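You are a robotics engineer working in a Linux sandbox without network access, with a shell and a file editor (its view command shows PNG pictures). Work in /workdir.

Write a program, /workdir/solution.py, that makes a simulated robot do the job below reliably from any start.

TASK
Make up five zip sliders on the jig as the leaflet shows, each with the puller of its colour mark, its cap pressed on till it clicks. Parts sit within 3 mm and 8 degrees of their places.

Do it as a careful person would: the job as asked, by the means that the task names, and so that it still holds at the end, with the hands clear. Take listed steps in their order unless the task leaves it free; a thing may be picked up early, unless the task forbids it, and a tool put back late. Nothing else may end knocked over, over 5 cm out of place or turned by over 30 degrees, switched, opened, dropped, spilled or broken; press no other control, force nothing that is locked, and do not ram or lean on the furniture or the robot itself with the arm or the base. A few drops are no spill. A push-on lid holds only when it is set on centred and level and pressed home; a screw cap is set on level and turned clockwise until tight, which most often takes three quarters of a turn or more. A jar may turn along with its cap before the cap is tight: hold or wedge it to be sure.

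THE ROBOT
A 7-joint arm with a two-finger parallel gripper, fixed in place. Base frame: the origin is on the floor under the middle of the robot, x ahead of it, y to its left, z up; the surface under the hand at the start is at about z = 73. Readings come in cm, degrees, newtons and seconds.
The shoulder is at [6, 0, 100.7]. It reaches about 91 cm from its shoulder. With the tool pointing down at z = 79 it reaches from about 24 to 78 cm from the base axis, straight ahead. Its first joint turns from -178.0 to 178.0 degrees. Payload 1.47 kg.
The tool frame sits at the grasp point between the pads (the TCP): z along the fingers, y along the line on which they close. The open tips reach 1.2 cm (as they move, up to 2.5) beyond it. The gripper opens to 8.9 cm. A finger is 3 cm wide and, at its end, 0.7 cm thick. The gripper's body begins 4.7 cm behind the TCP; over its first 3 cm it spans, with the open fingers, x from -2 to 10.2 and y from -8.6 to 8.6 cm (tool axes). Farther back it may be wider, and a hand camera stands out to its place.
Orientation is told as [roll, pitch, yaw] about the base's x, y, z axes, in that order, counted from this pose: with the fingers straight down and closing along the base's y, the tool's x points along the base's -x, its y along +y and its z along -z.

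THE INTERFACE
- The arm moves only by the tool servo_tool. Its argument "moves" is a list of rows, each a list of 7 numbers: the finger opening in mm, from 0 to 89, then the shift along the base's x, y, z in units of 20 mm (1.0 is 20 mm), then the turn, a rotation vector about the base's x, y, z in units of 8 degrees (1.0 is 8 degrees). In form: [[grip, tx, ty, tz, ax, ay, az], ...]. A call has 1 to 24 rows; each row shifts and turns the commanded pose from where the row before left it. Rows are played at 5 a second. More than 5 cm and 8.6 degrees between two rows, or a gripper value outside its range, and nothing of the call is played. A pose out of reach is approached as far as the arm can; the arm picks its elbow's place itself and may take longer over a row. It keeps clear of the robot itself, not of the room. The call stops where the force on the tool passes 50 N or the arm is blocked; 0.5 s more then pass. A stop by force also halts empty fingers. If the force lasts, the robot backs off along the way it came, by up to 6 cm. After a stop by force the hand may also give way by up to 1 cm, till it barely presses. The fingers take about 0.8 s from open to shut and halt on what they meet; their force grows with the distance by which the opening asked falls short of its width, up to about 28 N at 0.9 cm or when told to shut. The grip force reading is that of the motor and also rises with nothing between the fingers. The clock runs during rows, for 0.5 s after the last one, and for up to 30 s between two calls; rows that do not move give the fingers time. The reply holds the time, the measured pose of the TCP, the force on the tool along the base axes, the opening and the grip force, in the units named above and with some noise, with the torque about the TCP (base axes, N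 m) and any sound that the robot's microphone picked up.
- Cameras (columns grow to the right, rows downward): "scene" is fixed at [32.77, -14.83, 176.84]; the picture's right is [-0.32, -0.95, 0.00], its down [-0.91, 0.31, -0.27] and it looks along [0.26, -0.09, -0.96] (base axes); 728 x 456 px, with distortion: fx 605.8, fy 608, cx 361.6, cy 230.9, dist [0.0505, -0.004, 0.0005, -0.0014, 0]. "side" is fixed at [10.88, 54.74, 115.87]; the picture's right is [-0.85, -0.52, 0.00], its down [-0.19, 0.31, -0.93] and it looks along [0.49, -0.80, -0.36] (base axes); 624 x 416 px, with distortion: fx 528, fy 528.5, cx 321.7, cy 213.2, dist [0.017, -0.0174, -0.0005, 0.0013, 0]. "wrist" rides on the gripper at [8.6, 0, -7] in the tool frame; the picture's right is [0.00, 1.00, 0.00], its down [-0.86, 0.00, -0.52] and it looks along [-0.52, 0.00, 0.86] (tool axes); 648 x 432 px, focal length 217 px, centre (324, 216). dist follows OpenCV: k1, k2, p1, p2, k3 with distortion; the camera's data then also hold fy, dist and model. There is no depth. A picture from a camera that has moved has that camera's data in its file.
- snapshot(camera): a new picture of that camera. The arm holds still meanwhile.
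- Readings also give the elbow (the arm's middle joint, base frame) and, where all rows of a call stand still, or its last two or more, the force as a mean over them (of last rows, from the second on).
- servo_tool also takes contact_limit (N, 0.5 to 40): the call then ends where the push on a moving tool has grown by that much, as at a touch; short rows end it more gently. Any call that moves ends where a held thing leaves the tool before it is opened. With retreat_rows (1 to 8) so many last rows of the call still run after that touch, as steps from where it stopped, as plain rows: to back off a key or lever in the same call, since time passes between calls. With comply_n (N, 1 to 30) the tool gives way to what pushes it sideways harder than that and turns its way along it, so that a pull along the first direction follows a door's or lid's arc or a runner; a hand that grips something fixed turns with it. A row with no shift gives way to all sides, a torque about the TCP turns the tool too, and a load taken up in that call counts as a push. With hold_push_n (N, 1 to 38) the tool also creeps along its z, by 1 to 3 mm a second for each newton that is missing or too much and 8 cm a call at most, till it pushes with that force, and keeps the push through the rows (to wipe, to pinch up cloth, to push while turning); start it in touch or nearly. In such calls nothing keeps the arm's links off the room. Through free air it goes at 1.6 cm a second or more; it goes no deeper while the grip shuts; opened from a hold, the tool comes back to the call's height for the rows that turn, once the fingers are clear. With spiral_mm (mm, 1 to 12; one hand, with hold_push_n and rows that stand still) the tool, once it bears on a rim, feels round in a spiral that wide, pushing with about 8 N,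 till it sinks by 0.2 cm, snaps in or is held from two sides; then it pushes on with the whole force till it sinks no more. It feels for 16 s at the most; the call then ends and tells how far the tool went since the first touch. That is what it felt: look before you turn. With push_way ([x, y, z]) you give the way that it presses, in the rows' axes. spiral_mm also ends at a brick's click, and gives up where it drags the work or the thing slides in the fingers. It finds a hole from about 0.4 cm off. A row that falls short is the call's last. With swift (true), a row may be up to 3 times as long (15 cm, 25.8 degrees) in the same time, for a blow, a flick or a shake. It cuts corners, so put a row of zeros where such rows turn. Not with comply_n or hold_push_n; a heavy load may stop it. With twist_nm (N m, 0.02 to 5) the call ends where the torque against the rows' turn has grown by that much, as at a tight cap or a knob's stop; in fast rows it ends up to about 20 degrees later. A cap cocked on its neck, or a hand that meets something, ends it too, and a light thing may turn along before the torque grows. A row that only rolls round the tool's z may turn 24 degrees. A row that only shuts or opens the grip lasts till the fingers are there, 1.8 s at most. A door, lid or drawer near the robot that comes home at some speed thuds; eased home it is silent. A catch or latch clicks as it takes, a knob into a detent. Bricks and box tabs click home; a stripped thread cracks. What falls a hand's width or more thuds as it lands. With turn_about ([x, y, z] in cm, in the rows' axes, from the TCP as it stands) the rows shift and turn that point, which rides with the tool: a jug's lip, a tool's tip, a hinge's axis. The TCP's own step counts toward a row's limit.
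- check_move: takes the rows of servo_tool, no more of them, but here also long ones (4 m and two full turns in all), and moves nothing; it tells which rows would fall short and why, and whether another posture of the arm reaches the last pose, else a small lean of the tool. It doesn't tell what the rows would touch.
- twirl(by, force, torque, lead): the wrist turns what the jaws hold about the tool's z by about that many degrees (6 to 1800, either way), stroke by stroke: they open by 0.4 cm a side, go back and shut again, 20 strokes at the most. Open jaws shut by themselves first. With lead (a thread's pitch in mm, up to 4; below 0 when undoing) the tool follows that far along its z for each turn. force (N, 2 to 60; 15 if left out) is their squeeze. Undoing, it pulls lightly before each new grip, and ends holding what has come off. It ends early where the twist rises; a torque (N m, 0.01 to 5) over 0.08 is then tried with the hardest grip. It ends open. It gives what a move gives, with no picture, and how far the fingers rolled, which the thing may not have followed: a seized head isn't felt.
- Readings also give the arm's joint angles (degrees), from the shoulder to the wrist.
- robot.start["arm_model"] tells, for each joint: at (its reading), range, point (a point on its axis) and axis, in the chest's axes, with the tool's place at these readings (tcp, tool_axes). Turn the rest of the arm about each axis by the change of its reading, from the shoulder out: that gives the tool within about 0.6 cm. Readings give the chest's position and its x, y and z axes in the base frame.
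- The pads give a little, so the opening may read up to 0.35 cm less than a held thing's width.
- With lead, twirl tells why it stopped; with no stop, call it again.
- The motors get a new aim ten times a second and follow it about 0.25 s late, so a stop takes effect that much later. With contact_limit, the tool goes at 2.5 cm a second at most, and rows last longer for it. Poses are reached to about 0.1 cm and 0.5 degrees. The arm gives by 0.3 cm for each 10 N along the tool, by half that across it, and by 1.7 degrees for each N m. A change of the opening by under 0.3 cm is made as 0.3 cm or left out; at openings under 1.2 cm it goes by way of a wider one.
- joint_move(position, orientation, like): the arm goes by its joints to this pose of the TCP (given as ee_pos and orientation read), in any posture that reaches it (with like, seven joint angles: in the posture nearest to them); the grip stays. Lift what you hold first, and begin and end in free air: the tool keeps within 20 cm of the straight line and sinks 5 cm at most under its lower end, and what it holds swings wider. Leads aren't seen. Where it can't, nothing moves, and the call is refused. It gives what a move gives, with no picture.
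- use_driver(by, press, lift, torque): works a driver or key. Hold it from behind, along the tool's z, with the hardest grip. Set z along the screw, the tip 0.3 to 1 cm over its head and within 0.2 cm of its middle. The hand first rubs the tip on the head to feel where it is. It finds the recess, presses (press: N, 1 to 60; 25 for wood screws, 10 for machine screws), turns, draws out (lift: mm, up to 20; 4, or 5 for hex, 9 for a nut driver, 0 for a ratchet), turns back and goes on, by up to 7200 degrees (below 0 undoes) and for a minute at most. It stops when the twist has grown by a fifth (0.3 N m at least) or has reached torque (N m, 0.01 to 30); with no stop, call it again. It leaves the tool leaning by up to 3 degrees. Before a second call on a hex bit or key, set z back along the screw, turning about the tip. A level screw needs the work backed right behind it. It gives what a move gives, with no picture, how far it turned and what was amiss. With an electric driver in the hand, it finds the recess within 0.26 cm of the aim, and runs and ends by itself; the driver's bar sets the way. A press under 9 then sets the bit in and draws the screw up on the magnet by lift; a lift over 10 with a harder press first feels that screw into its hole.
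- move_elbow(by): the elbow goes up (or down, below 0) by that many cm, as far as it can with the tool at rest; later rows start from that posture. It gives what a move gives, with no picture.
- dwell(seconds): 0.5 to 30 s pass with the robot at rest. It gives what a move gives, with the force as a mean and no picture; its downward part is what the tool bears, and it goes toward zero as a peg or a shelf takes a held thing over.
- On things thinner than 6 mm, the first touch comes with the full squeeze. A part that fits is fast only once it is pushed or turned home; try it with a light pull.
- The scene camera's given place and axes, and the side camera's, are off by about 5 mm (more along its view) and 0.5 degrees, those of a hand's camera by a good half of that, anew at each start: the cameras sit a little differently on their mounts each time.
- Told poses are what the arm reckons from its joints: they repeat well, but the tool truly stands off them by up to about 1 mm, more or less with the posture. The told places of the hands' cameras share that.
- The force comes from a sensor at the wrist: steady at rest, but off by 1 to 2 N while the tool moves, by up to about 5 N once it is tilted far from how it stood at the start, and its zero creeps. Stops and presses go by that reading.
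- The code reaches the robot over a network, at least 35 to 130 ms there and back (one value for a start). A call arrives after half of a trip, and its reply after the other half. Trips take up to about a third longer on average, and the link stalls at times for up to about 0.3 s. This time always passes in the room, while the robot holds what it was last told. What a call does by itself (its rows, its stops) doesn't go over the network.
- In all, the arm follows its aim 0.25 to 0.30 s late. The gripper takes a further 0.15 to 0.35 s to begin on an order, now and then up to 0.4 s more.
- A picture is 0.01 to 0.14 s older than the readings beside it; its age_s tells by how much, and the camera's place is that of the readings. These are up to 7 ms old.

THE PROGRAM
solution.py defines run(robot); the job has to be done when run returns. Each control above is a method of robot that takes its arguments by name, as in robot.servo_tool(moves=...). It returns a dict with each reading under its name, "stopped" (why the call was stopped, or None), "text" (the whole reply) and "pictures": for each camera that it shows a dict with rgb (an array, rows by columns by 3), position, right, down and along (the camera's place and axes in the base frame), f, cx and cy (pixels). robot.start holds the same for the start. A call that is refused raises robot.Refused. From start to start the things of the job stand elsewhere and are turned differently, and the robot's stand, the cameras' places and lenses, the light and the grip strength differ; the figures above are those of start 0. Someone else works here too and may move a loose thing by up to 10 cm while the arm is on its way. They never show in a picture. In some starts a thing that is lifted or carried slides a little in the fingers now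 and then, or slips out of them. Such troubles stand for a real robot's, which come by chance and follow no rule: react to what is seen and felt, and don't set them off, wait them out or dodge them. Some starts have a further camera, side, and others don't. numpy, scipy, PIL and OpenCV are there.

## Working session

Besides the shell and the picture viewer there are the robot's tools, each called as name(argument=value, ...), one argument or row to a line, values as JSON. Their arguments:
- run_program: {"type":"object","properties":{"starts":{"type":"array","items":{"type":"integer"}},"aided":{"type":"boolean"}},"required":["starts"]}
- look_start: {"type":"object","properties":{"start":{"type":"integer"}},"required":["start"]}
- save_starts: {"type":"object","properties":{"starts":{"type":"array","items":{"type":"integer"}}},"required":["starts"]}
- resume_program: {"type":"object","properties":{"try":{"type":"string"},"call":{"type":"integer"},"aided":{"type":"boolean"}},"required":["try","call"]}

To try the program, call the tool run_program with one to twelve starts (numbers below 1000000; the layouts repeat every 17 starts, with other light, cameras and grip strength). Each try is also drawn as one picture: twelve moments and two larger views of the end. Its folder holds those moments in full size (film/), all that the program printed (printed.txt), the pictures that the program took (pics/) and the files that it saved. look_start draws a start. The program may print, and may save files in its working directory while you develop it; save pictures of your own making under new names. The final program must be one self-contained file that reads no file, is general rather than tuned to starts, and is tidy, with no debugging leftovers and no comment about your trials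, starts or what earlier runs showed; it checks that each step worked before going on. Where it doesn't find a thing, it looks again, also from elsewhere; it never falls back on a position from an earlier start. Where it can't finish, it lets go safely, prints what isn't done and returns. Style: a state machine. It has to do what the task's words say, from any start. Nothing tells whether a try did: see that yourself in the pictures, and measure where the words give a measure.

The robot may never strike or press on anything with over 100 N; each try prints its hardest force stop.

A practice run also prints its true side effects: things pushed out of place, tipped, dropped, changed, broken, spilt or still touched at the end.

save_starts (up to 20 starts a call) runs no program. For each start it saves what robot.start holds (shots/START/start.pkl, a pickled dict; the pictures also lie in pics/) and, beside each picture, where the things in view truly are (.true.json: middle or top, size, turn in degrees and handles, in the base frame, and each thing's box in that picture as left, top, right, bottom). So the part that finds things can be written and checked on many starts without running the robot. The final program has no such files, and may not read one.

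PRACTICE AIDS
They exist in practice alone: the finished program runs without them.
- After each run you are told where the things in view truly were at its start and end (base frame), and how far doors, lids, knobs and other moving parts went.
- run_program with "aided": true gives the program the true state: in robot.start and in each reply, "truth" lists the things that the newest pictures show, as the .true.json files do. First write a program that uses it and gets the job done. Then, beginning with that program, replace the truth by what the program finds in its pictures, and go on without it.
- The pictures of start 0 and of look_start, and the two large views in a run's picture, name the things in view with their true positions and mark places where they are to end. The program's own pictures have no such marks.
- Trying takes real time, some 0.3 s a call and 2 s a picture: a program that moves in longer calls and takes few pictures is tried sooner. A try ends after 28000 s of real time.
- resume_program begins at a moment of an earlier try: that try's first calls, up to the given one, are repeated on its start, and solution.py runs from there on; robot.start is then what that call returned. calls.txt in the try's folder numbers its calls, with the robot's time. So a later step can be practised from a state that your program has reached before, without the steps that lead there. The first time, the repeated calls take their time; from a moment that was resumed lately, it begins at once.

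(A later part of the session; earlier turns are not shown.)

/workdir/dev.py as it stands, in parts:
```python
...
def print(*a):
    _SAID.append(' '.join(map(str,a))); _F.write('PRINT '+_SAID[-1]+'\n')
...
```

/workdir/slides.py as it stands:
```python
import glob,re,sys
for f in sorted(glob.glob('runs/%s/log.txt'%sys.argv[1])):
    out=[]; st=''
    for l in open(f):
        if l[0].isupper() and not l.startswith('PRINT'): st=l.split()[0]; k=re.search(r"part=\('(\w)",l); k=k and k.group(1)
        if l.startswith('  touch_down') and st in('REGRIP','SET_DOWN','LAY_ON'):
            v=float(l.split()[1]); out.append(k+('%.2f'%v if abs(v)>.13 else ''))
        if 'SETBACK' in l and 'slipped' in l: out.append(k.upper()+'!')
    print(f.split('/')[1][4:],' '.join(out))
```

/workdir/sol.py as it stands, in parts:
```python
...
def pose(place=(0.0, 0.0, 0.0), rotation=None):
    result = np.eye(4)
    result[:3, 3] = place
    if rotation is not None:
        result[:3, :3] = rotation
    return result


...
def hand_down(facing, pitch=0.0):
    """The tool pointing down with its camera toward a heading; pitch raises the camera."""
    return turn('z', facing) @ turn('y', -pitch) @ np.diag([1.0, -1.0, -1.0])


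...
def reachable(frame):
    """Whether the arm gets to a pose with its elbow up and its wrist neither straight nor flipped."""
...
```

run_program(
  starts=[1,9,10,13,14,16,5,8],
  aided=true,
)

```text
start 1: the program ran to its end; ended at 779 s after 564 calls; force stops 0; side effects: none; picture: runs/017_start1/film.png
truly, at the start (base frame, cm): zip slider middle [62.3, 34.1, 74.8], turned -44.0 degrees; red enamel puller middle [57.7, -23.9, 74.8], turned -87.0 degrees; zip slider middle [65.2, 40.7, 74.5], turned -176.0 degrees; yellow enamel puller middle [68.7, -18.5, 74.8], turned -91.0 degrees; zip slider middle [51.4, 9.4, 74.6], turned -108.0 degrees; green enamel puller middle [57.7, -29.9, 74.8], turned -88.0 degrees; zip slider middle [56.3, 24.3, 74.8], turned -66.0 degrees; blue enamel puller middle [57.7, -18.0, 74.8], turned -90.0 degrees; zip slider middle [54.2, 37.2, 74.8], turned 72.0 degrees; orange enamel puller middle [68.7, -25.4, 74.8], turned -88.0 degrees; slider cap middle [67.5, 19.8, 74.3], turned -24.0 degrees; slider cap middle [71.4, 39.7, 74.3], turned 144.0 degrees; slider cap middle [55.0, 30.5, 74.3], turned 135.0 degrees; slider cap middle [77.1, 19.4, 74.3], turned 172.0 degrees; slider cap middle [70.5, 26.1, 74.3], turned -37.0 degrees; slider jig middle [64.3, 2.5, 74.8], turned -90.0 degrees
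truly, at the end (base frame, cm): zip slider middle [64.1, -3.1, 75.6], turned -90.0 degrees; red enamel puller middle [66.5, 13.8, 75.9], turned -90.0 degrees; zip slider middle [64.1, -8.7, 75.6], turned -90.0 degrees; yellow enamel puller middle [66.5, 8.2, 75.9], turned -90.0 degrees; zip slider middle [64.1, 8.1, 75.6], turned -90.0 degrees; green enamel puller middle [66.5, 2.6, 75.9], turned -90.0 degrees; zip slider middle [64.1, 2.5, 75.6], turned -90.0 degrees; blue enamel puller middle [66.5, -3.0, 75.9], turned -90.0 degrees; zip slider middle [64.1, 13.8, 75.6], turned -90.0 degrees; orange enamel puller middle [66.5, -8.6, 75.9], turned -90.0 degrees; slider cap middle [64.2, 13.8, 76.6], turned -90.0 degrees; slider cap middle [64.2, -8.7, 76.6], turned 90.0 degrees; slider cap middle [64.2, -3.1, 76.6], turned 89.0 degrees; slider cap middle [64.2, 2.5, 76.6], turned 90.0 degrees; slider cap middle [64.2, 8.1, 76.6], turned -91.0 degrees; slider jig middle [64.4, 2.5, 74.8], turned -90.0 degrees
t=779 pics=105 said=2 | SET_DOWN: the slider slipped out of the fingers || All five zip sliders are made up.

start 9: the program ran to its end; ended at 528 s after 363 calls; force stops 0; side effects: none; picture: runs/017_start9/film.png
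truly, at the start (base frame, cm): zip slider middle [62.8, 26.2, 74.4], turned 69.0 degrees; red enamel puller middle [52.7, -38.9, 74.8], turned -87.0 degrees; zip slider middle [46.0, -4.0, 74.3], turned 10.0 degrees; yellow enamel puller middle [63.7, -33.5, 74.8], turned -91.0 degrees; zip slider middle [69.3, 12.4, 74.8], turned 162.0 degrees; green enamel puller middle [52.7, -44.9, 74.8], turned -88.0 degrees; zip slider middle [48.1, 10.0, 74.8], turned -36.0 degrees; blue enamel puller middle [52.7, -33.0, 74.8], turned -90.0 degrees; zip slider middle [49.6, 1.3, 74.8], turned 102.0 degrees; orange enamel puller middle [63.7, -40.4, 74.8], turned -88.0 degrees; slider cap middle [70.1, 2.4, 74.3], turned 64.0 degrees; slider cap middle [70.9, 22.8, 74.3], turned -34.0 degrees; slider cap middle [56.4, 24.4, 74.3], turned -73.0 degrees; slider cap middle [74.1, -17.0, 73.9], turned 124.0 degrees; slider cap middle [55.7, 18.4, 74.3], turned 158.0 degrees
truly, at the end (base frame, cm): zip slider middle [59.0, -23.6, 75.6], turned -90.0 degrees; red enamel puller middle [61.4, -1.2, 75.9], turned -89.0 degrees; zip slider middle [59.0, -12.5, 75.6], turned -90.0 degrees; yellow enamel puller middle [61.4, -6.8, 75.9], turned -90.0 degrees; zip slider middle [59.0, -18.1, 75.6], turned -90.0 degrees; green enamel puller middle [61.4, -12.5, 75.9], turned -90.0 degrees; zip slider middle [59.0, -1.3, 75.6], turned -90.0 degrees; blue enamel puller middle [61.4, -18.0, 75.9], turned -90.0 degrees; zip slider middle [59.0, -6.9, 75.6], turned -90.0 degrees; orange enamel puller middle [61.5, -23.7, 75.9], turned -90.0 degrees; slider cap middle [70.1, 2.4, 74.3], turned 64.0 degrees; slider cap middle [70.9, 22.8, 74.3], turned -34.0 degrees; slider cap middle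 [56.4, 24.4, 74.3], turned -73.0 degrees; slider cap middle [74.1, -17.0, 73.9], turned 116.0 degrees; slider cap middle [55.7, 18.4, 74.3], turned 158.0 degrees; leaflet middle [87.3, -8.4, 86.3], turned -88.0 degrees
t=528 pics=73 said=11 | SET_DOWN: there is no clear place for the cap | SET_DOWN: there is no clear place for the cap | SET_DOWN: there is no clear place for the cap | SET_DOWN: there is no clear place for the cap | SET_DOWN: there is no clear place for the cap | SET_DOWN: there is no clear place for the cap || Not done: no cap on station 1; no cap on station 2; no cap on station 3; no cap on station 4; no cap on station 5

start 10: the program ran to its end; ended at 752 s after 498 calls; force stops 0; side effects: none; picture: runs/017_start10/film.png
truly, at the start (base frame, cm): zip slider middle [51.3, 21.3, 74.8], turned 92.0 degrees; red enamel puller middle [52.7, -28.9, 74.8], turned -87.0 degrees; zip slider middle [61.1, 27.9, 74.8], turned 146.0 degrees; yellow enamel puller middle [63.7, -23.5, 74.8], turned -91.0 degrees; zip slider middle [47.3, 5.8, 74.8], turned -28.0 degrees; green enamel puller middle [52.7, -34.9, 74.8], turned -88.0 degrees; zip slider middle [46.1, -9.1, 74.4], turned 10.0 degrees; blue enamel puller middle [52.7, -23.0, 74.8], turned -90.0 degrees; zip slider middle [46.0, 23.3, 74.5], turned -133.0 degrees; orange enamel puller middle [63.7, -30.4, 74.8], turned -88.0 degrees; slider cap middle [72.5, 16.2, 74.3], turned -136.0 degrees; slider cap middle [48.7, 17.3, 74.3], turned 64.0 degrees; slider cap middle [61.9, 35.5, 74.1], turned -169.0 degrees; slider cap middle [72.1, 2.9, 74.3], turned -116.0 degrees; slider cap middle [50.6, 31.1, 74.3], turned -90.0 degrees; slider jig middle [59.3, -2.5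, 74.8], turned -90.0 degrees
truly, at the end (base frame, cm): zip slider middle [59.1, -8.1, 75.6], turned -89.0 degrees; red enamel puller middle [61.4, 8.7, 75.9], turned -90.0 degrees; zip slider middle [59.1, -13.7, 75.6], turned -90.0 degrees; yellow enamel puller middle [61.4, 3.0, 75.9], turned -90.0 degrees; zip slider middle [59.1, 3.1, 75.6], turned -90.0 degrees; green enamel puller middle [61.5, -2.6, 75.9], turned -89.0 degrees; zip slider middle [59.1, -2.5, 75.6], turned -88.0 degrees; blue enamel puller middle [61.4, -8.1, 75.9], turned -90.0 degrees; zip slider middle [59.1, 8.7, 75.6], turned -90.0 degrees; orange enamel puller middle [61.5, -13.8, 75.9], turned -90.0 degrees; slider cap middle [59.2, -2.5, 76.6], turned 90.0 degrees; slider cap middle [59.2, 3.1, 76.6], turned 91.0 degrees; slider cap middle [61.9, 35.6, 74.1], turned -170.0 degrees; slider cap middle [59.2, 8.7, 76.6], turned 90.0 degrees; slider cap middle [59.2, -8.1, 76.6], turned -91.0 degrees; slider jig middle [59.4, -2.5, 74.8], turned -90.0 degrees
t=752 pics=93 said=12 | PICK_UP: the slider slipped out of the fingers | SET_DOWN: there is no clear place for the cap | SET_DOWN: there is no clear place for the cap | SET_DOWN: there is no clear place for the cap | SET_DOWN: there is no clear place for the cap | SET_DOWN: there is no clear place for the cap || Not done: no cap on station 5

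start 13: the program ran to its end; ended at 935 s after 627 calls; force stops 0; side effects: none; picture: runs/017_start13/film.png
truly, at the start (base frame, cm): zip slider middle [56.4, 12.6, 74.8], turned 76.0 degrees; red enamel puller middle [52.7, -38.9, 74.8], turned -87.0 degrees; zip slider middle [46.2, -4.6, 74.5], turned 116.0 degrees; yellow enamel puller middle [63.7, -33.5, 74.8], turned -91.0 degrees; zip slider middle [65.5, 26.4, 74.4], turned 165.0 degrees; green enamel puller middle [52.7, -44.9, 74.8], turned -88.0 degrees; zip slider middle [45.9, 11.0, 74.4], turned 79.0 degrees; blue enamel puller middle [52.7, -33.0, 74.8], turned -90.0 degrees; zip slider middle [50.3, 25.5, 74.6], turned 22.0 degrees; orange enamel puller middle [63.7, -40.4, 74.8], turned -88.0 degrees; slider cap middle [70.1, -5.3, 74.3], turned 161.0 degrees; slider cap middle [46.4, 15.3, 74.0], turned -126.0 degrees; slider cap middle [65.0, 21.4, 74.3], turned 19.0 degrees; slider cap middle [73.7, 5.4, 74.0], turned -88.0 degrees; slider cap middle [71.5, 17.8, 74.3], turned 74.0 degrees; slider jig middle [59.3, -12.5, 74.8], turned -90.0 degrees
truly, at the end (base frame, cm): zip slider middle [59.1, -7.0, 75.6], turned -90.0 degrees; red enamel puller middle [61.5, -1.2, 75.9], turned -90.0 degrees; zip slider middle [59.1, -18.2, 75.6], turned -90.0 degrees; yellow enamel puller middle [61.5, -6.9, 75.9], turned -90.0 degrees; zip slider middle [59.1, -12.6, 75.6], turned -88.0 degrees; green enamel puller middle [61.5, -12.6, 75.9], turned -89.0 degrees; zip slider middle [59.1, -1.3, 75.6], turned -91.0 degrees; blue enamel puller middle [61.5, -18.2, 75.9], turned -90.0 degrees; zip slider middle [59.1, -23.8, 75.6], turned -89.0 degrees; orange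 enamel puller middle [61.5, -23.8, 75.9], turned -89.0 degrees; slider cap middle [59.2, -1.3, 76.6], turned 89.0 degrees; slider cap middle [59.2, -7.0, 76.6], turned 90.0 degrees; slider cap middle [59.2, -23.8, 76.6], turned -90.0 degrees; slider cap middle [59.2, -12.6, 76.6], turned 90.0 degrees; slider cap middle [59.2, -18.2, 76.6], turned 91.0 degrees; slider jig middle [59.4, -12.5, 74.8], turned -90.0 degrees
t=936 pics=116 said=2 | LOCATE: there is no room to take a slider || All five zip sliders are made up.

start 14: the program ran to its end; ended at 1308 s after 760 calls; force stops 0; side effects: none; picture: runs/017_start14/film.png
truly, at the start (base frame, cm): zip slider middle [63.9, 23.7, 74.8], turned -75.0 degrees; red enamel puller middle [52.7, -38.9, 74.8], turned -87.0 degrees; zip slider middle [69.5, 24.9, 74.8], turned 31.0 degrees; yellow enamel puller middle [63.7, -33.5, 74.8], turned -91.0 degrees; zip slider middle [62.5, 13.2, 74.8], turned -20.0 degrees; green enamel puller middle [52.7, -44.9, 74.8], turned -88.0 degrees; zip slider middle [57.8, 7.5, 74.8], turned -109.0 degrees; blue enamel puller middle [52.7, -33.0, 74.8], turned -90.0 degrees; zip slider middle [45.5, 16.5, 74.3], turned -111.0 degrees; orange enamel puller middle [63.7, -40.4, 74.8], turned -88.0 degrees; slider cap middle [70.9, -0.1, 74.3], turned 139.0 degrees; slider cap middle [48.4, 2.0, 74.3], turned 18.0 degrees; slider cap middle [54.1, 23.8, 74.3], turned -44.0 degrees; slider cap middle [74.0, -18.7, 73.9], turned 117.0 degrees; slider cap middle [45.7, 12.5, 73.4], turned -115.0 degrees; slider jig middle [59.3, -12.5, 74.8], turned -90.0 degrees
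truly, at the end (base frame, cm): zip slider middle [59.0, -18.1, 75.6], turned -90.0 degrees; red enamel puller middle [61.4, -1.3, 75.9], turned -90.0 degrees; zip slider middle [58.9, -23.6, 75.6], turned -95.0 degrees; yellow enamel puller middle [61.5, -6.8, 75.9], turned -90.0 degrees; zip slider middle [59.0, -12.5, 75.6], turned -90.0 degrees; green enamel puller middle [61.4, -12.5, 75.9], turned -90.0 degrees; zip slider middle [59.0, -6.9, 75.6], turned -90.0 degrees; blue enamel puller middle [61.5, -18.1, 75.9], turned -90.0 degrees; zip slider middle [59.0, -1.3, 75.6], turned -90.0 degrees; orange enamel puller middle [62.3, -28.1, 74.1], turned -84.0 degrees; slider cap middle [70.9, -0.1, 74.3], turned 139.0 degrees; slider cap middle [48.4, 2.0, 74.3], turned 18.0 degrees; slider cap middle [54.1, 23.8, 74.3], turned -44.0 degrees; slider cap middle [74.0, -18.7, 73.9], turned 117.0 degrees; slider cap middle [45.7, 12.5, 73.4], turned -115.0 degrees; slider jig middle [59.3, -12.5, 74.8], turned -90.0 degrees
t=1308 pics=218 said=37 | REGRIP: the slider slipped out of the fingers | LAY_ON: the puller slipped out of the fingers | LAY_ON: the puller slipped out of the fingers | LAY_ON: the puller slipped out of the fingers | LOCATE: there is no room to take a puller | LOCATE: there is no room to take a puller || Not done: no puller on station 5; no cap on station 1; no cap on station 2; no cap on station 3; no cap on station 4; no cap on station 5

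start 16: the program ran to its end; ended at 1035 s after 702 calls; force stops 0; side effects: none; picture: runs/017_start16/film.png
truly, at the start (base frame, cm): zip slider middle [51.2, 9.3, 74.8], turned -94.0 degrees; red enamel puller middle [52.7, -48.9, 74.8], turned -87.0 degrees; zip slider middle [49.3, -21.8, 74.8], turned -169.0 degrees; yellow enamel puller middle [63.7, -43.5, 74.8], turned -91.0 degrees; zip slider middle [68.7, 11.5, 74.8], turned 56.0 degrees; green enamel puller middle [52.7, -54.9, 74.8], turned -88.0 degrees; zip slider middle [49.3, -15.2, 74.8], turned 93.0 degrees; blue enamel puller middle [52.7, -43.0, 74.8], turned -90.0 degrees; zip slider middle [59.5, 13.1, 74.8], turned 174.0 degrees; orange enamel puller middle [63.7, -50.4, 74.8], turned -88.0 degrees; slider cap middle [71.8, -11.9, 74.3], turned 175.0 degrees; slider cap middle [47.6, -12.1, 74.3], turned -94.0 degrees; slider cap middle [45.4, 3.0, 73.4], turned -5.0 degrees; slider cap middle [64.5, -3.5, 74.3], turned -146.0 degrees; slider cap middle [53.0, 4.3, 74.3], turned 154.0 degrees; slider jig middle [59.3, -22.5, 74.8], turned -90.0 degrees
truly, at the end (base frame, cm): zip slider middle [59.1, -11.3, 75.6], turned -91.0 degrees; red enamel puller middle [61.5, -11.3, 75.9], turned -90.0 degrees; zip slider middle [59.1, -22.6, 75.6], turned -89.0 degrees; yellow enamel puller middle [61.4, -16.9, 75.9], turned -90.0 degrees; zip slider middle [59.1, -33.8, 75.6], turned -90.0 degrees; green enamel puller middle [61.6, -22.6, 75.9], turned -90.0 degrees; zip slider middle [59.1, -16.9, 75.6], turned -90.0 degrees; blue enamel puller middle [61.5, -28.1, 75.9], turned -92.0 degrees; zip slider middle [59.1, -28.2, 75.6], turned -90.0 degrees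; orange enamel puller middle [61.4, -33.8, 75.9], turned -90.0 degrees; slider cap middle [59.2, -22.6, 76.6], turned -91.0 degrees; slider cap middle [59.2, -11.3, 76.6], turned -91.0 degrees; slider cap middle [59.2, -28.2, 76.6], turned 90.0 degrees; slider cap middle [59.2, -16.9, 76.6], turned -90.0 degrees; slider cap middle [59.2, -33.8, 76.6], turned 90.0 degrees; slider jig middle [59.4, -22.5, 74.8], turned -90.0 degrees
t=1034 pics=124 said=4 | SLIDE_ON: the slider caught on its tongue | SLIDE_ON: the slider caught on its tongue | LAY_ON: the puller slipped out of the fingers || All five zip sliders are made up.

start 5: the program ran to its end; ended at 776 s after 559 calls; force stops 0; side effects: none; picture: runs/017_start5/film.png
truly, at the start (base frame, cm): zip slider middle [60.5, 23.4, 74.8], turned -173.0 degrees; red enamel puller middle [52.7, -38.9, 74.8], turned -87.0 degrees; zip slider middle [50.4, 24.7, 74.8], turned -43.0 degrees; yellow enamel puller middle [63.7, -33.5, 74.8], turned -91.0 degrees; zip slider middle [70.7, 21.4, 74.8], turned 74.0 degrees; green enamel puller middle [52.7, -44.9, 74.8], turned -88.0 degrees; zip slider middle [50.2, -21.3, 74.8], turned 5.0 degrees; blue enamel puller middle [52.7, -33.0, 74.8], turned -90.0 degrees; zip slider middle [49.3, -7.0, 74.8], turned -68.0 degrees; orange enamel puller middle [63.7, -40.4, 74.8], turned -88.0 degrees; slider cap middle [74.5, -13.5, 73.4], turned 175.0 degrees; slider cap middle [49.4, 14.2, 74.3], turned -135.0 degrees; slider cap middle [66.5, 24.8, 74.3], turned -145.0 degrees; slider cap middle [68.9, -15.8, 74.3], turned 73.0 degrees; slider cap middle [55.8, 22.5, 74.3], turned 8.0 degrees
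truly, at the end (base frame, cm): zip slider middle [59.1, -1.2, 75.6], turned -92.0 degrees; red enamel puller middle [61.5, -1.2, 75.9], turned -91.0 degrees; zip slider middle [59.1, -23.7, 75.6], turned -92.0 degrees; yellow enamel puller middle [61.5, -6.8, 75.9], turned -90.0 degrees; zip slider middle [59.1, -18.2, 75.6], turned -90.0 degrees; green enamel puller middle [61.5, -12.5, 75.9], turned -90.0 degrees; zip slider middle [59.1, -12.5, 75.6], turned -90.0 degrees; blue enamel puller middle [61.6, -18.0, 75.9], turned -90.0 degrees; zip slider middle [59.1, -6.9, 75.6], turned -90.0 degrees; orange enamel puller middle [61.5, -23.7, 75.9], turned -91.0 degrees; slider cap middle [59.2, -12.5, 76.6], turned 90.0 degrees; slider cap middle [59.2, -6.9, 76.6], turned -90.0 degrees; slider cap middle [59.2, -23.7, 76.6], turned -90.0 degrees; slider cap middle [59.2, -1.2, 76.6], turned 90.0 degrees; slider cap middle [59.2, -18.2, 76.6], turned -90.0 degrees; slider jig middle [59.4, -12.5, 74.8], turned -90.0 degrees
t=776 pics=102 said=1 |  || All five zip sliders are made up.

start 8: the program ran to its end; ended at 735 s after 499 calls; force stops 0; side effects: none; picture: runs/017_start8/film.png
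truly, at the start (base frame, cm): zip slider middle [46.1, -0.7, 74.4], turned -28.0 degrees; red enamel puller middle [52.7, -38.9, 74.8], turned -87.0 degrees; zip slider middle [48.0, -6.0, 74.8], turned -53.0 degrees; yellow enamel puller middle [63.7, -33.5, 74.8], turned -91.0 degrees; zip slider middle [57.6, 15.2, 74.8], turned 56.0 degrees; green enamel puller middle [52.7, -44.9, 74.8], turned -88.0 degrees; zip slider middle [65.0, 23.7, 74.8], turned -110.0 degrees; blue enamel puller middle [52.7, -33.0, 74.8], turned -90.0 degrees; zip slider middle [72.0, 21.3, 74.8], turned -75.0 degrees; orange enamel puller middle [63.7, -40.4, 74.8], turned -88.0 degrees; slider cap middle [75.1, -20.0, 73.4], turned 156.0 degrees; slider cap middle [47.1, 17.1, 74.3], turned 91.0 degrees; slider cap middle [73.6, 12.2, 74.0], turned 93.0 degrees; slider cap middle [69.7, -9.6, 74.3], turned -134.0 degrees; slider cap middle [56.9, 9.0, 74.3], turned -78.0 degrees; slider jig middle [59.3, -12.5, 74.8], turned -90.0 degrees
truly, at the end (base frame, cm): zip slider middle [59.1, -12.5, 75.6], turned -90.0 degrees; red enamel puller middle [61.4, -1.1, 75.9], turned -90.0 degrees; zip slider middle [59.1, -6.9, 75.6], turned -90.0 degrees; yellow enamel puller middle [61.5, -6.8, 75.9], turned -90.0 degrees; zip slider middle [59.1, -1.2, 75.6], turned -90.0 degrees; green enamel puller middle [61.6, -12.4, 75.9], turned -90.0 degrees; zip slider middle [59.1, -18.1, 75.6], turned -90.0 degrees; blue enamel puller middle [61.5, -18.0, 75.9], turned -90.0 degrees; zip slider middle [59.1, -23.6, 75.6], turned -90.0 degrees; orange enamel puller middle [61.5, -23.6, 75.9], turned -90.0 degrees; slider cap middle [59.2, -12.5, 76.6], turned 89.0 degrees; slider cap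 middle [47.1, 17.1, 74.3], turned 91.0 degrees; slider cap middle [73.8, 12.2, 74.0], turned 104.0 degrees; slider cap middle [59.2, -1.2, 76.6], turned -90.0 degrees; slider cap middle [59.2, -6.9, 76.6], turned -90.0 degrees; leaflet middle [86.0, -11.3, 86.3], turned -90.0 degrees
t=735 pics=91 said=11 | SET_DOWN: there is no clear place for the cap | SET_DOWN: there is no clear place for the cap | SET_DOWN: there is no clear place for the cap | SET_DOWN: there is no clear place for the cap | SET_DOWN: there is no clear place for the cap | SET_DOWN: there is no clear place for the cap || Not done: no cap on station 4; no cap on station 5
```

```bash
cd /workdir; for s in 9 10 8; do echo == $s; grep -v "^   " runs/017_start$s/log.txt | grep -m1 -B12 "no clear place" | cut -c1-220; done; echo == 14; grep -v "^   " runs/017_start14/log.txt | grep -m1 -B40 -A25 "no room" | cut -c1-220
```

```text
== 9
  track_jig (True, [59.27, -12.49, 74.73], 0.01, (0.6))
  examine puller 0.72 [ 2.14 -0.07]
  examine slider 0.84 [-0.29 -0.05]
  SIT 2 {'slider': (-0.04, -0.05, -0.2), 'puller': (-0.04, -0.07, 0.3)}
CHOOSE t=500 n=2 part=('puller', [52.69, -44.86, 74.83], 1)
LOCATE t=500 n=2 part=('cap', [74.0, -15.78, 73.93], 0)
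  identify (True, 'cap', [74.17, -17.05, 73.48], ((0.9), (4.0)))
  identify (True, 'cap', [74.04, -17.01, 73.89], ((0.89), (3.4)))
  PLAN cap flat False tilt 21 match 0.89 -> SET_DOWN roll False width 1.0 open 2.1 facing 24 lean 40 at [ 73.68 -17.57  76.28]
PICK_UP t=509 n=0 part=('cap', [74.04, -17.01, 73.89], 1)
  take cap offset [-1.44 -0.    2.5 ]
SET_DOWN t=522 n=0 part=('cap', [74.04, -17.01, 73.89], 1)
  SETBACK there is no clear place for the cap
== 10
  examine cap 0.86 [-0.18 -0.04]
  examine puller 0.78 [ 2.05 -0.02]
  examine slider 0.96 [-0.29 -0.06]
  SIT 3 {'slider': (-0.04, -0.06, -0.3), 'puller': (-0.13, -0.02, -0.1), 'cap': (0.03, -0.04, -1.4)}
CHOOSE t=725 n=3 part=('cap', [50.6, 31.13, 74.4], 1)
LOCATE t=725 n=3 part=('cap', [62.09, 34.98, 74.18], 0)
  identify (True, 'cap', [61.9, 35.44, 73.5], ((0.78), (3.2)))
  identify (True, 'cap', [61.89, 35.48, 74.15], ((0.84), (2.9)))
  PLAN cap flat False tilt 33 match 0.84 -> SET_DOWN roll False width 1.0 open 2.2 facing 100 lean 7 at [62.21 35.51 76.7 ]
PICK_UP t=735 n=4 part=('cap', [61.89, 35.48, 74.15], 1)
  take cap offset [-0.3   0.    2.96]
SET_DOWN t=746 n=4 part=('cap', [61.89, 35.48, 74.15], 1)
  SETBACK there is no clear place for the cap
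== 8
  examine cap 0.81 [-0.15 -0.03]
  examine puller 0.76 [2.22 0.03]
  examine slider 0.94 [-0.28 -0.04]
  SIT 2 {'slider': (-0.03, -0.04, -0.8), 'puller': (0.04, 0.03, 0.2), 'cap': (0.06, -0.03, -1.4)}
CHOOSE t=709 n=2 part=('cap', [64.97, 8.53, 74.43], 4)
LOCATE t=709 n=2 part=('cap', [73.7, 11.66, 74.0], 0)
  identify (True, 'cap', [73.62, 12.19, 74.43], ((0.95), (3.2)))
  identify (True, 'cap', [73.66, 12.2, 74.11], ((0.88), (3.3)))
  PLAN cap flat False tilt 30 match 0.88 -> SET_DOWN roll False width 1.0 open 2.7 facing 14 lean 1 at [73.64 12.16 76.58]
PICK_UP t=717 n=3 part=('cap', [73.66, 12.2, 74.11], 1)
  take cap offset [-0.19  0.    2.86]
SET_DOWN t=729 n=3 part=('cap', [73.66, 12.2, 74.11], 1)
  SETBACK there is no clear place for the cap
== 14
  identify (True, 'puller', [52.65, -38.89, 74.83], ((0.75), (10.1)))
  PLAN puller flat True tilt 0 match 0.75 -> LAY_ON roll False width 1.6 open 2.8 facing 3 lean 0 at [ 52.65 -38.89  77.18]
PICK_UP t=442 n=0 part=('puller', [52.65, -38.89, 74.83], 1)
  take puller offset [-0.15  0.    2.48]
LAY_ON t=453 n=0 part=('puller', [52.65, -38.89, 74.83], 1)
  track_jig (True, [59.21, -12.51, 74.73], 0.07, (0.72))
  touch_down 0.01
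CHECK t=466 n=0 part=('puller', [52.65, -38.89, 74.83], 1)
  track_jig (True, [59.26, -12.52, 74.73], 0.04, (0.62))
  examine puller 0.83 [ 2.12 -0.04]
  examine slider 0.83 [-0.28 -0.05]
  SIT 0 {'slider': (-0.03, -0.05, 0.4), 'puller': (-0.06, -0.04, 0.1)}
CHOOSE t=470 n=0 part=('puller', [52.65, -38.89, 74.83], 1)
LOCATE t=470 n=0 part=('puller', [63.66, -40.25, 74.99], 0)
  identify (True, 'puller', [63.65, -40.42, 74.83], ((0.86), (11.6)))
  identify (True, 'puller', [63.67, -40.4, 74.83], ((0.77), (10.4)))
  PLAN puller flat True tilt 0 match 0.77 -> LAY_ON roll False width 1.6 open 2.8 facing 2 lean 0 at [ 63.67 -40.4   77.18]
PICK_UP t=478 n=4 part=('puller', [63.67, -40.4, 74.83], 1)
  take puller offset [-0.09  0.    2.49]
LAY_ON t=486 n=4 part=('puller', [63.67, -40.4, 74.83], 1)
  SETBACK the puller slipped out of the fingers
PRINT LAY_ON: the puller slipped out of the fingers
RECOVER t=487 n=4 part=('puller', [63.67, -40.4, 74.83], 1)
CHOOSE t=490 n=4 part=('puller', [63.78, -40.49, 74.83], 1)
LOCATE t=490 n=4 part=('puller', [63.78, -40.49, 74.83], 1)
  identify (True, 'puller', [63.55, -40.39, 74.83], ((0.84), (11.0)))
  identify (True, 'puller', [63.57, -40.4, 74.83], ((0.8), (11.1)))
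  PLAN puller flat True tilt 0 match 0.80 -> LAY_ON roll False width 1.6 open 2.8 facing 2 lean 0 at [ 63.57 -40.4   77.18]
PICK_UP t=496 n=4 part=('puller', [63.57, -40.4, 74.83], 2)
  take puller offset [-0.07  0.    2.48]
LAY_ON t=505 n=4 part=('puller', [63.57, -40.4, 74.83], 2)
  SETBACK the puller slipped out of the fingers
PRINT LAY_ON: the puller slipped out of the fingers
RECOVER t=508 n=4 part=('puller', [63.57, -40.4, 74.83], 2)
CHOOSE t=510 n=4 part=('puller', [61.47, -23.83, 76.63], 2)
LOCATE t=510 n=4 part=('puller', [61.47, -23.83, 76.63], 2)
CHOOSE t=514 n=4 part=('puller', [61.47, -23.83, 76.63], 3)
LOCATE t=514 n=4 part=('puller', [62.67, -27.96, 74.83], 0)
  identify (True, 'puller', [62.2, -28.1, 74.13], ((0.87), (11.6)))
  identify (True, 'puller', [62.19, -28.11, 74.13], ((0.73), (9.4)))
  SETBACK there is no room to take a puller
PRINT LOCATE: there is no room to take a puller
RECOVER t=523 n=4 part=('puller', [62.19, -28.11, 74.13], 3)
CHOOSE t=535 n=4 part=('puller', [62.19, -28.11, 74.13], 3)
LOCATE t=535 n=4 part=('puller', [52.87, -44.78, 74.94], 0)
  identify (True, 'puller', [52.65, -44.88, 74.93], ((0.83), (9.2)))
  identify (True, 'puller', [52.67, -44.9, 74.83], ((0.73), (9.6)))
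  PLAN puller flat True tilt 0 match 0.73 -> LAY_ON roll False width 1.6 open 2.8 facing 2 lean 0 at [ 52.67 -44.9   77.18]
PICK_UP t=540 n=2 part=('puller', [52.67, -44.9, 74.83], 1)
  take puller offset [0.06 0.   2.49]
LAY_ON t=550 n=2 part=('puller', [52.67, -44.9, 74.83], 1)
  track_jig (True, [59.23, -12.45, 74.73], 0.1, (0.76))
  touch_down -0.02
CHECK t=563 n=2 part=('puller', [52.67, -44.9, 74.83], 1)
  track_jig (True, [59.24, -12.47, 74.73], 0.02, (0.68))
  examine puller 0.78 [ 2.15 -0.05]
  examine slider 0.82 [-0.29 -0.06]
  SIT 2 {'slider': (-0.04, -0.06, 0.1), 'puller': (-0.03, -0.05, 0.4)}
CHOOSE t=567 n=2 part=('puller', [52.67, -44.9, 74.83], 1)
LOCATE t=567 n=2 part=('puller', [62.19, -28.11, 74.13], 3)
  identify (True, 'puller', [62.19, -28.09, 74.13], ((0.88), (12.0)))
  identify (True, 'puller', [62.2, -28.1, 74.13], ((0.74), (9.8)))
  SETBACK there is no room to take a puller
PRINT LOCATE: there is no room to take a puller
RECOVER t=576 n=2 part=('puller', [62.2, -28.1, 74.13], 6)
CHOOSE t=588 n=2 part=('puller', [62.2, -28.1, 74.13], 6)
```

```bash
cd /workdir; echo == 16; grep -v "^   " runs/017_start16/log.txt | grep -B14 -A8 "SETBACK the slider caught" | cut -c1-200; echo == 13;  grep -v "^   " runs/017_start13/log.txt | grep -B5 -A8 "SETBACK there" | cut -c1-200
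```

```text
== 16
  STOCK [('puller', [52.7, -48.8, 75.0], 4, 10.2), ('puller', [63.8, -43.4, 75.0], 4, 8.6), ('puller', [52.9, -54.8, 75.0], 4, 6.2), ('puller', [53.0, -43.0, 75.0], 4, 6.6), ('puller', [63.7, -50.3, 7
CHOOSE t=40 n=None part=None
LOCATE t=40 n=None part=('slider', [51.19, 9.34, 74.85], 0)
  identify (True, 'slider', [51.23, 9.3, 74.45], ((0.85), (8.4)))
  identify (True, 'slider', [51.24, 9.29, 74.45], ((0.8), (8.1)))
  identify (True, 'cap', [53.06, 4.36, 74.4], ((0.85), (4.0)))
  PLAN slider flat True tilt 0 match 0.80 -> REGRIP roll False width 0.5 open 1.7 facing -4 lean 0 at [51.28  9.29 77.53]
PICK_UP t=49 n=0 part=('slider', [51.24, 9.29, 74.45], 1)
  take slider offset [0.01 0.   3.69]
REGRIP t=59 n=0 part=('slider', [51.24, 9.29, 74.45], 1)
  touch_down -0.02
  track_jig (True, [59.35, -22.56, 74.75], -0.25, (0.69))
  take slider offset [-0.03 -0.    3.55]
SLIDE_ON t=73 n=0 part=('slider', [51.24, 9.29, 74.45], 1)
  SETBACK the slider caught on its tongue
PRINT SLIDE_ON: the slider caught on its tongue
RECOVER t=80 n=0 part=('slider', [51.24, 9.29, 74.45], 1)
SET_DOWN t=80 n=0 part=('slider', [51.24, 9.29, 74.45], 2)
  touch_down 0.03
LOCATE t=90 n=0 part=('slider', [55.13, -2.04, 74.85], 2)
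  identify (True, 'slider', [55.09, -1.99, 74.45], ((0.86), (8.5)))
  identify (True, 'slider', [55.11, -2.01, 74.45], ((0.76), (7.5)))
  PLAN slider flat True tilt 0 match 0.76 -> REGRIP roll False width 0.5 open 1.7 facing -2 lean 0 at [55.15 -2.01 77.53]
--
  examine slider 0.85 [-0.3   0.01]
  SIT 3 {'slider': (-0.05, 0.01, 0.2)}
CHOOSE t=269 n=3 part=('slider', [59.54, 13.09, 74.45], 1)
LOCATE t=269 n=3 part=('slider', [68.75, 11.47, 74.85], 0)
  identify (True, 'slider', [68.72, 11.48, 74.45], ((0.84), (8.3)))
  identify (True, 'slider', [68.74, 11.47, 74.45], ((0.79), (7.9)))
  PLAN slider flat True tilt 0 match 0.79 -> REGRIP roll False width 0.5 open 1.7 facing 146 lean 0 at [68.71 11.5  77.53]
PICK_UP t=278 n=4 part=('slider', [68.74, 11.47, 74.45], 1)
  take slider offset [-0.07  0.    3.62]
REGRIP t=290 n=4 part=('slider', [68.74, 11.47, 74.45], 1)
  touch_down 0.04
  track_jig (True, [59.35, -22.49, 74.75], -0.23, (0.66))
  take slider offset [0.05 0.   3.51]
SLIDE_ON t=307 n=4 part=('slider', [68.74, 11.47, 74.45], 1)
  SETBACK the slider caught on its tongue
PRINT SLIDE_ON: the slider caught on its tongue
RECOVER t=310 n=4 part=('slider', [68.74, 11.47, 74.45], 1)
SET_DOWN t=310 n=4 part=('slider', [68.74, 11.47, 74.45], 2)
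  touch_down 0.02
LOCATE t=320 n=4 part=('slider', [41.04, -33.97, 73.95], 2)
  identify (True, 'slider', [41.05, -33.95, 73.55], ((0.85), (8.4)))
  identify (True, 'slider', [41.05, -33.95, 73.55], ((0.81), (8.3)))
  PLAN slider flat True tilt 0 match 0.81 -> REGRIP roll False width 0.5 open 1.7 facing -44 lean 0 at [ 41.08 -33.98  76.63]
== 13
CHOOSE t=90 n=0 part=('slider', [38.24, 7.02, 73.56], 1)
LOCATE t=90 n=0 part=('slider', [46.12, -4.33, 74.12], 0)
  identify (True, 'slider', [46.38, -4.59, 74.27], ((0.84), (5.9)))
  identify (True, 'slider', [46.37, -4.6, 74.21], ((0.8), (5.8)))
  identify (True, 'slider', [46.37, -4.6, 74.21], ((0.8), (5.8)))
  SETBACK there is no room to take a slider
PRINT LOCATE: there is no room to take a slider
RECOVER t=96 n=0 part=('slider', [46.37, -4.6, 74.21], 3)
CHOOSE t=116 n=0 part=('slider', [46.37, -4.6, 74.21], 3)
LOCATE t=120 n=0 part=('slider', [56.4, 12.64, 74.86], 0)
  identify (True, 'slider', [56.41, 12.66, 74.46], ((0.85), (8.2)))
  identify (True, 'slider', [56.41, 12.64, 74.46], ((0.78), (7.5)))
  PLAN slider flat True tilt 0 match 0.78 -> REGRIP roll False width 0.5 open 1.7 facing 166 lean 0 at [56.37 12.65 77.54]
PICK_UP t=126 n=1 part=('slider', [56.41, 12.64, 74.46], 1)
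```

```bash
cd /workdir; cat > t28.py <<'EOF'
import sol as S, numpy as np
np.set_printoptions(linewidth=200)
for r in (40,50,60,68):
    print('r',r)
    for pitch in (-25,-15,0,15,30,45,62):
        print('%4d'%pitch,''.join('#' if S.reachable(S.pose((6+r,0,76.5),S.hand_down(f,pitch))) else '.' for f in range(-180,181,10)))
EOF
python t28.py; grep -A14 -m1 "^SLIDE_ON" runs/017_start16/log.txt | cut -c1-200;  grep -A10 "^SLIDE_ON t=307" runs/017_start16/log.txt | cut -c1-200; grep -A6 "^SLIDE_ON" runs/017_start16/log.txt | grep -A6 "^SLIDE_ON t=1[0-9][0-9]" | cut -c1-200
```

```text
r 40
 -25 .....###########################.....
 -15 .....###########################.....
   0 ..#################################..
  15 ..############.........############..
  30 ..###########...........###########..
  45 ...##########...........##########...
  62 ...#########.............#########...
r 50
 -25 ....#############################....
 -15 ....#############################....
   0 ..#################################..
  15 ..#############.......#############..
  30 ..############.........############..
  45 ..###########...........###########..
  62 .....########...........########.....
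r 60
 -25 ....##############.##############....
 -15 .###################################.
   0 ..#################################..
  15 ..#################################..
  30 ....###########.......###########....
  45 .......#######.........#######.......
  62 ........######.........######........
r 68
 -25 ..#########...............#########..
 -15 .###########.............###########.
   0 ..#################################..
  15 .......#######################.......
  30 .........#######.....#######.........
  45 .........######.......######.........
  62 ..........####.........####..........
SLIDE_ON t=73 n=0 part=('slider', [51.24, 9.29, 74.45], 1)
   t 74.2 p [55.49, -11.28, 78.3] o [0.0, 0.2, 179.7] F [-0.1, 0.1, 0.0] op 0.48 27.3   J [-15, 23, 2, 120, -1, 37, -12] 
   t 77.9 p [57.46, -11.34, 78.32] o [0.0, 0.2, 179.7] F [0.3, 0.3, 0.4] op 0.48 25.9  stopped in row 15: the force on the tool changed by as much as was asked; the commanded pose now lies on the r J 
   t 80.0 p [55.59, -11.33, 78.31] o [0.0, 0.2, 179.7] F [1.0, 0.3, 2.6] op 0.48 26.8   J [-15, 23, 2, 120, -1, 37, -12] 
  SETBACK the slider caught on its tongue
PRINT SLIDE_ON: the slider caught on its tongue
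RECOVER t=80 n=0 part=('slider', [51.24, 9.29, 74.45], 1)
SET_DOWN t=80 n=0 part=('slider', [51.24, 9.29, 74.45], 2)
   t 81.0 p [55.63, -11.3, 79.55] o [0.0, 0.2, 179.7] F [0.0, 0.1, -0.2] op 0.48 26.7   J [-14, 22, 2, 119, -1, 39, -12] 
   t 82.5 p [55.1, -1.96, 79.57] o [-0.1, 0.2, 177.9] F [0.0, 0.1, -0.2] op 0.48 26.4   J [-6, 19, 4, 124, -2, 37, 1] 
   t 83.6 p [55.1, -2.05, 78.78] o [-0.1, 0.2, 177.9] F [0.1, -0.1, -0.3] op 0.48 26.9   J [-6, 20, 4, 124, -2, 36, 1] 
   t 87.1 p [55.13, -2.04, 77.53] o [-0.1, 0.2, 177.9] F [0.0, 0.0, 0.7] op 0.48 26.5  stopped in row 15: the force on the tool changed by as much as was asked; the commanded pose now lies on the r J 
  touch_down 0.03
   t 88.5 p [55.12, -2.04, 77.53] o [-0.1, 0.2, 177.9] F [0.0, 0.0, 0.2] op 2.28 0.1   J [-6, 22, 4, 124, -2, 34, 1] 
   t 89.6 p [55.14, -2.1, 80.02] o [-0.1, 0.3, 177.9] F [0.0, -0.2, -0.2] op 2.28 0.1   J [-6, 18, 4, 124, -2, 38, 1] 
SLIDE_ON t=307 n=4 part=('slider', [68.74, 11.47, 74.45], 1)
   t 307.9 p [55.49, -33.58, 78.27] o [0.1, -0.2, 179.9] F [-0.2, 0.0, 0.0] op 0.48 26.7   J [-35, 37, 1, 96, -1, 47, -33] 
   t 309.3 p [55.67, -33.65, 78.27] o [0.1, -0.2, 179.9] F [-0.2, 0.3, 1.0] op 0.48 26.4  stopped in row 4: the force on the tool changed by as much as was asked; the commanded pose now lies on the ro
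   t 310.2 p [55.58, -33.64, 78.3] o [0.1, -0.1, 179.9] F [0.8, -0.2, 2.0] op 0.48 26.4   J [-35, 38, 1, 96, -1, 47, -33] 
  SETBACK the slider caught on its tongue
PRINT SLIDE_ON: the slider caught on its tongue
RECOVER t=310 n=4 part=('slider', [68.74, 11.47, 74.45], 1)
SET_DOWN t=310 n=4 part=('slider', [68.74, 11.47, 74.45], 2)
   t 311.2 p [55.57, -33.51, 79.17] o [0.1, -0.2, 179.9] F [-0.1, -0.2, -0.2] op 0.48 26.2   J [-35, 37, 1, 96, -1, 48, -33] 
   t 313.3 p [41.0, -33.91, 79.24] o [0.3, -0.4, 136.0] F [0.0, -0.1, 0.0] op 0.48 26.7   J [-34, 19, -10, 124, 5, 37, -4] 
   t 314.4 p [41.04, -33.97, 77.83] o [0.2, -0.3, 136.1] F [0.0, 0.0, -0.1] op 0.48 26.5   J [-35, 21, -10, 124, 6, 35, -4] 
SLIDE_ON t=115 n=0 part=('slider', [55.11, -2.01, 74.45], 3)
   t 116.1 p [55.61, -11.29, 78.37] o [0.0, -0.1, 179.6] F [-0.2, 0.1, 0.2] op 0.48 26.5   J [-14, 23, 1, 119, 0, 38, -12] 
   t 121.4 p [59.05, -11.31, 78.35] o [0.0, -0.1, 179.6] F [0.2, 0.1, 0.4] op 0.48 26.5   J [-13, 28, 1, 111, -1, 41, -11] 
   t 123.1 p [59.13, -11.33, 78.35] o [0.0, -0.1, 179.6] F [-0.4, -0.2, 0.2] op 0.48 26.6  stopped in row 6: the force on the tool changed by as much as was asked; the commanded pose now lies on the r
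   t 124.6 p [59.13, -11.33, 78.35] o [0.0, -0.1, 179.6] F [0.1, 0.0, 0.1] op 1.80 0.1   J [-13, 28, 1, 111, -1, 41, -11] 
CHECK t=125 n=0 part=('slider', [55.11, -2.01, 74.45], 3)
   t 125.7 p [59.14, -11.41, 80.3] o [0.0, -0.1, 179.6] F [0.1, -0.2, 0.3] op 1.80 0.1   J [-13, 26, 1, 110, 0, 43, -11] 
--
SLIDE_ON t=168 n=1 part=('slider', [49.33, -15.21, 74.45], 1)
   t 168.8 p [55.5, -16.95, 78.39] o [0.0, 0.0, 179.9] F [0.2, -0.2, 0.4] op 0.48 26.9   J [-26, 26, 8, 116, -5, 39, -15] 
   t 174.1 p [58.9, -16.91, 78.4] o [0.0, 0.0, 179.9] F [0.1, -0.1, 0.4] op 0.48 26.6   J [-24, 30, 7, 108, -6, 42, -14] 
   t 175.7 p [59.04, -16.88, 78.4] o [0.0, 0.0, 179.9] F [-0.2, -0.2, 0.1] op 0.48 26.6  stopped in row 5: the force on the tool changed by as much as was asked; the commanded pose now lies on the ro 
   t 177.1 p [59.04, -16.88, 78.39] o [0.0, 0.0, 179.9] F [-0.1, -0.1, 0.3] op 1.80 0.1   J [-24, 31, 7, 107, -6, 42, -14] 
CHECK t=177 n=1 part=('slider', [49.33, -15.21, 74.45], 1)
   t 178.2 p [59.01, -16.88, 80.29] o [0.0, 0.0, 179.9] F [0.2, -0.2, 0.4] op 1.80 0.1   J [-25, 28, 8, 107, -5, 44, -14] 
```

```bash
cd /workdir; grep -B9 -A1 "SETBACK the puller slipped" runs/017_start14/log.txt | cut -c1-170; python slides.py '017*' 2>&1 | tail -50
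```

```text
PICK_UP t=324 n=3 part=('puller', [52.67, -32.98, 74.83], 1)
   t 326.7 p [52.63, -33.02, 79.38] o [-0.2, -0.1, -179.8] F [0.3, -0.2, 0.2] op 2.80 0.1   J [-28, 32, -8, 103, 6, 45, -40] 
   t 329.8 p [52.66, -33.0, 77.09] o [-0.1, 0.0, -179.9] F [0.0, 0.0, 1.5] op 2.80 0.2   J [-28, 35, -8, 103, 7, 43, -40] 
   t 331.3 p [52.66, -33.04, 77.11] o [0.0, -0.1, -179.9] F [-0.5, -0.3, 3.2] op 1.60 27.8   J [-28, 35, -8, 103, 6, 43, -40] 
  take puller offset [0.01 0.   2.48]
   t 332.4 p [52.62, -33.03, 78.22] o [-0.1, -0.1, -179.9] F [0.2, -0.4, 0.1] op 1.60 27.8   J [-28, 33, -8, 103, 6, 44, -40] 
LAY_ON t=332 n=3 part=('puller', [52.67, -32.98, 74.83], 1)
   t 333.4 p [52.59, -33.12, 80.14] o [-0.1, 0.0, -179.9] F [0.0, -0.5, -0.1] op 1.60 27.4   J [-28, 31, -8, 103, 6, 46, -39] 
   t 335.1 p [60.27, -19.99, 80.12] o [-0.1, -0.1, 180.0] F [0.5, 0.0, 0.2] op 0.00 21.7  stopped in row 5: the held thing left the tool; the commanded pose is now the me
  SETBACK the puller slipped out of the fingers
PRINT LAY_ON: the puller slipped out of the fingers
--
  PLAN puller flat True tilt 0 match 0.77 -> LAY_ON roll False width 1.6 open 2.8 facing 2 lean 0 at [ 63.67 -40.4   77.18]
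PICK_UP t=478 n=4 part=('puller', [63.67, -40.4, 74.83], 1)
   t 480.6 p [63.72, -40.41, 79.39] o [0.2, -0.1, -177.4] F [-0.2, -0.6, -0.3] op 2.84 0.0   J [-33, 62, -4, 51, 4, 67, -39] 
   t 483.7 p [63.73, -40.44, 77.1] o [0.2, -0.1, -177.5] F [-0.2, 0.0, 0.6] op 2.84 0.5   J [-33, 63, -4, 52, 4, 65, -39] 
   t 485.3 p [63.76, -40.38, 77.12] o [0.1, 0.0, -177.5] F [1.2, 1.2, 2.3] op 1.60 27.8   J [-33, 63, -4, 52, 4, 65, -39] 
  take puller offset [-0.09  0.    2.49]
   t 486.4 p [63.73, -40.46, 78.21] o [0.2, -0.1, -177.5] F [0.0, -0.2, -0.3] op 1.27 1.7   J [-33, 62, -4, 51, 4, 66, -39] 
LAY_ON t=486 n=4 part=('puller', [63.67, -40.4, 74.83], 1)
   t 487.0 p [63.79, -40.49, 78.76] o [0.3, 0.0, -177.5] F [-0.2, -0.3, 0.3] op 0.00 20.5  stopped in row 1: the held thing left the tool; the commanded pose is now the m
  SETBACK the puller slipped out of the fingers
PRINT LAY_ON: the puller slipped out of the fingers
--
PICK_UP t=496 n=4 part=('puller', [63.57, -40.4, 74.83], 2)
   t 499.1 p [63.59, -40.41, 79.31] o [0.0, -0.1, -177.9] F [-0.1, -0.4, 0.1] op 2.84 0.1   J [-33, 61, -4, 52, 4, 67, -39] 
   t 502.2 p [63.65, -40.39, 77.08] o [0.0, 0.0, -178.0] F [0.2, -0.2, 1.4] op 2.84 0.3   J [-33, 63, -4, 52, 4, 65, -39] 
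   t 503.9 p [63.64, -40.38, 77.11] o [0.0, -0.1, -177.7] F [-0.5, -0.3, 0.8] op 1.60 28.1   J [-33, 63, -4, 52, 4, 65, -39] 
  take puller offset [-0.07  0.    2.48]
   t 504.9 p [63.64, -40.37, 78.25] o [0.1, 0.2, -177.7] F [0.4, -0.3, -0.3] op 1.60 28.3   J [-33, 62, -4, 53, 4, 66, -39] 
LAY_ON t=505 n=4 part=('puller', [63.57, -40.4, 74.83], 2)
   t 506.0 p [63.67, -40.38, 80.06] o [0.1, 0.2, -177.7] F [0.1, -0.1, 0.0] op 1.60 28.3   J [-33, 61, -4, 52, 4, 68, -39] 
   t 507.8 p [61.46, -23.79, 80.04] o [0.3, 0.3, -180.0] F [0.2, -0.2, 0.1] op 0.00 21.1  stopped in row 6: the held thing left the tool; the commanded pose is now the me
  SETBACK the puller slipped out of the fingers
PRINT LAY_ON: the puller slipped out of the fingers
start1 s0.19 S! s s s s s p p p p p c c c c c c c
start10 s s s S! s s s s p p p p p c c c c
start13 s s s s s s s s p p p p p c c c c c c c
start14 s s s s S! s s P! p0.33 p p p P! P! p
start16 s s s s s s s s s p p P! p p p p p p c c c c c c c-0.17 c c
start5 s s s s s p p p p p p c c c c c c
start8 s s s s s s p p p p p c c c c c c
start9 s s s s s s s s p p p p p
```

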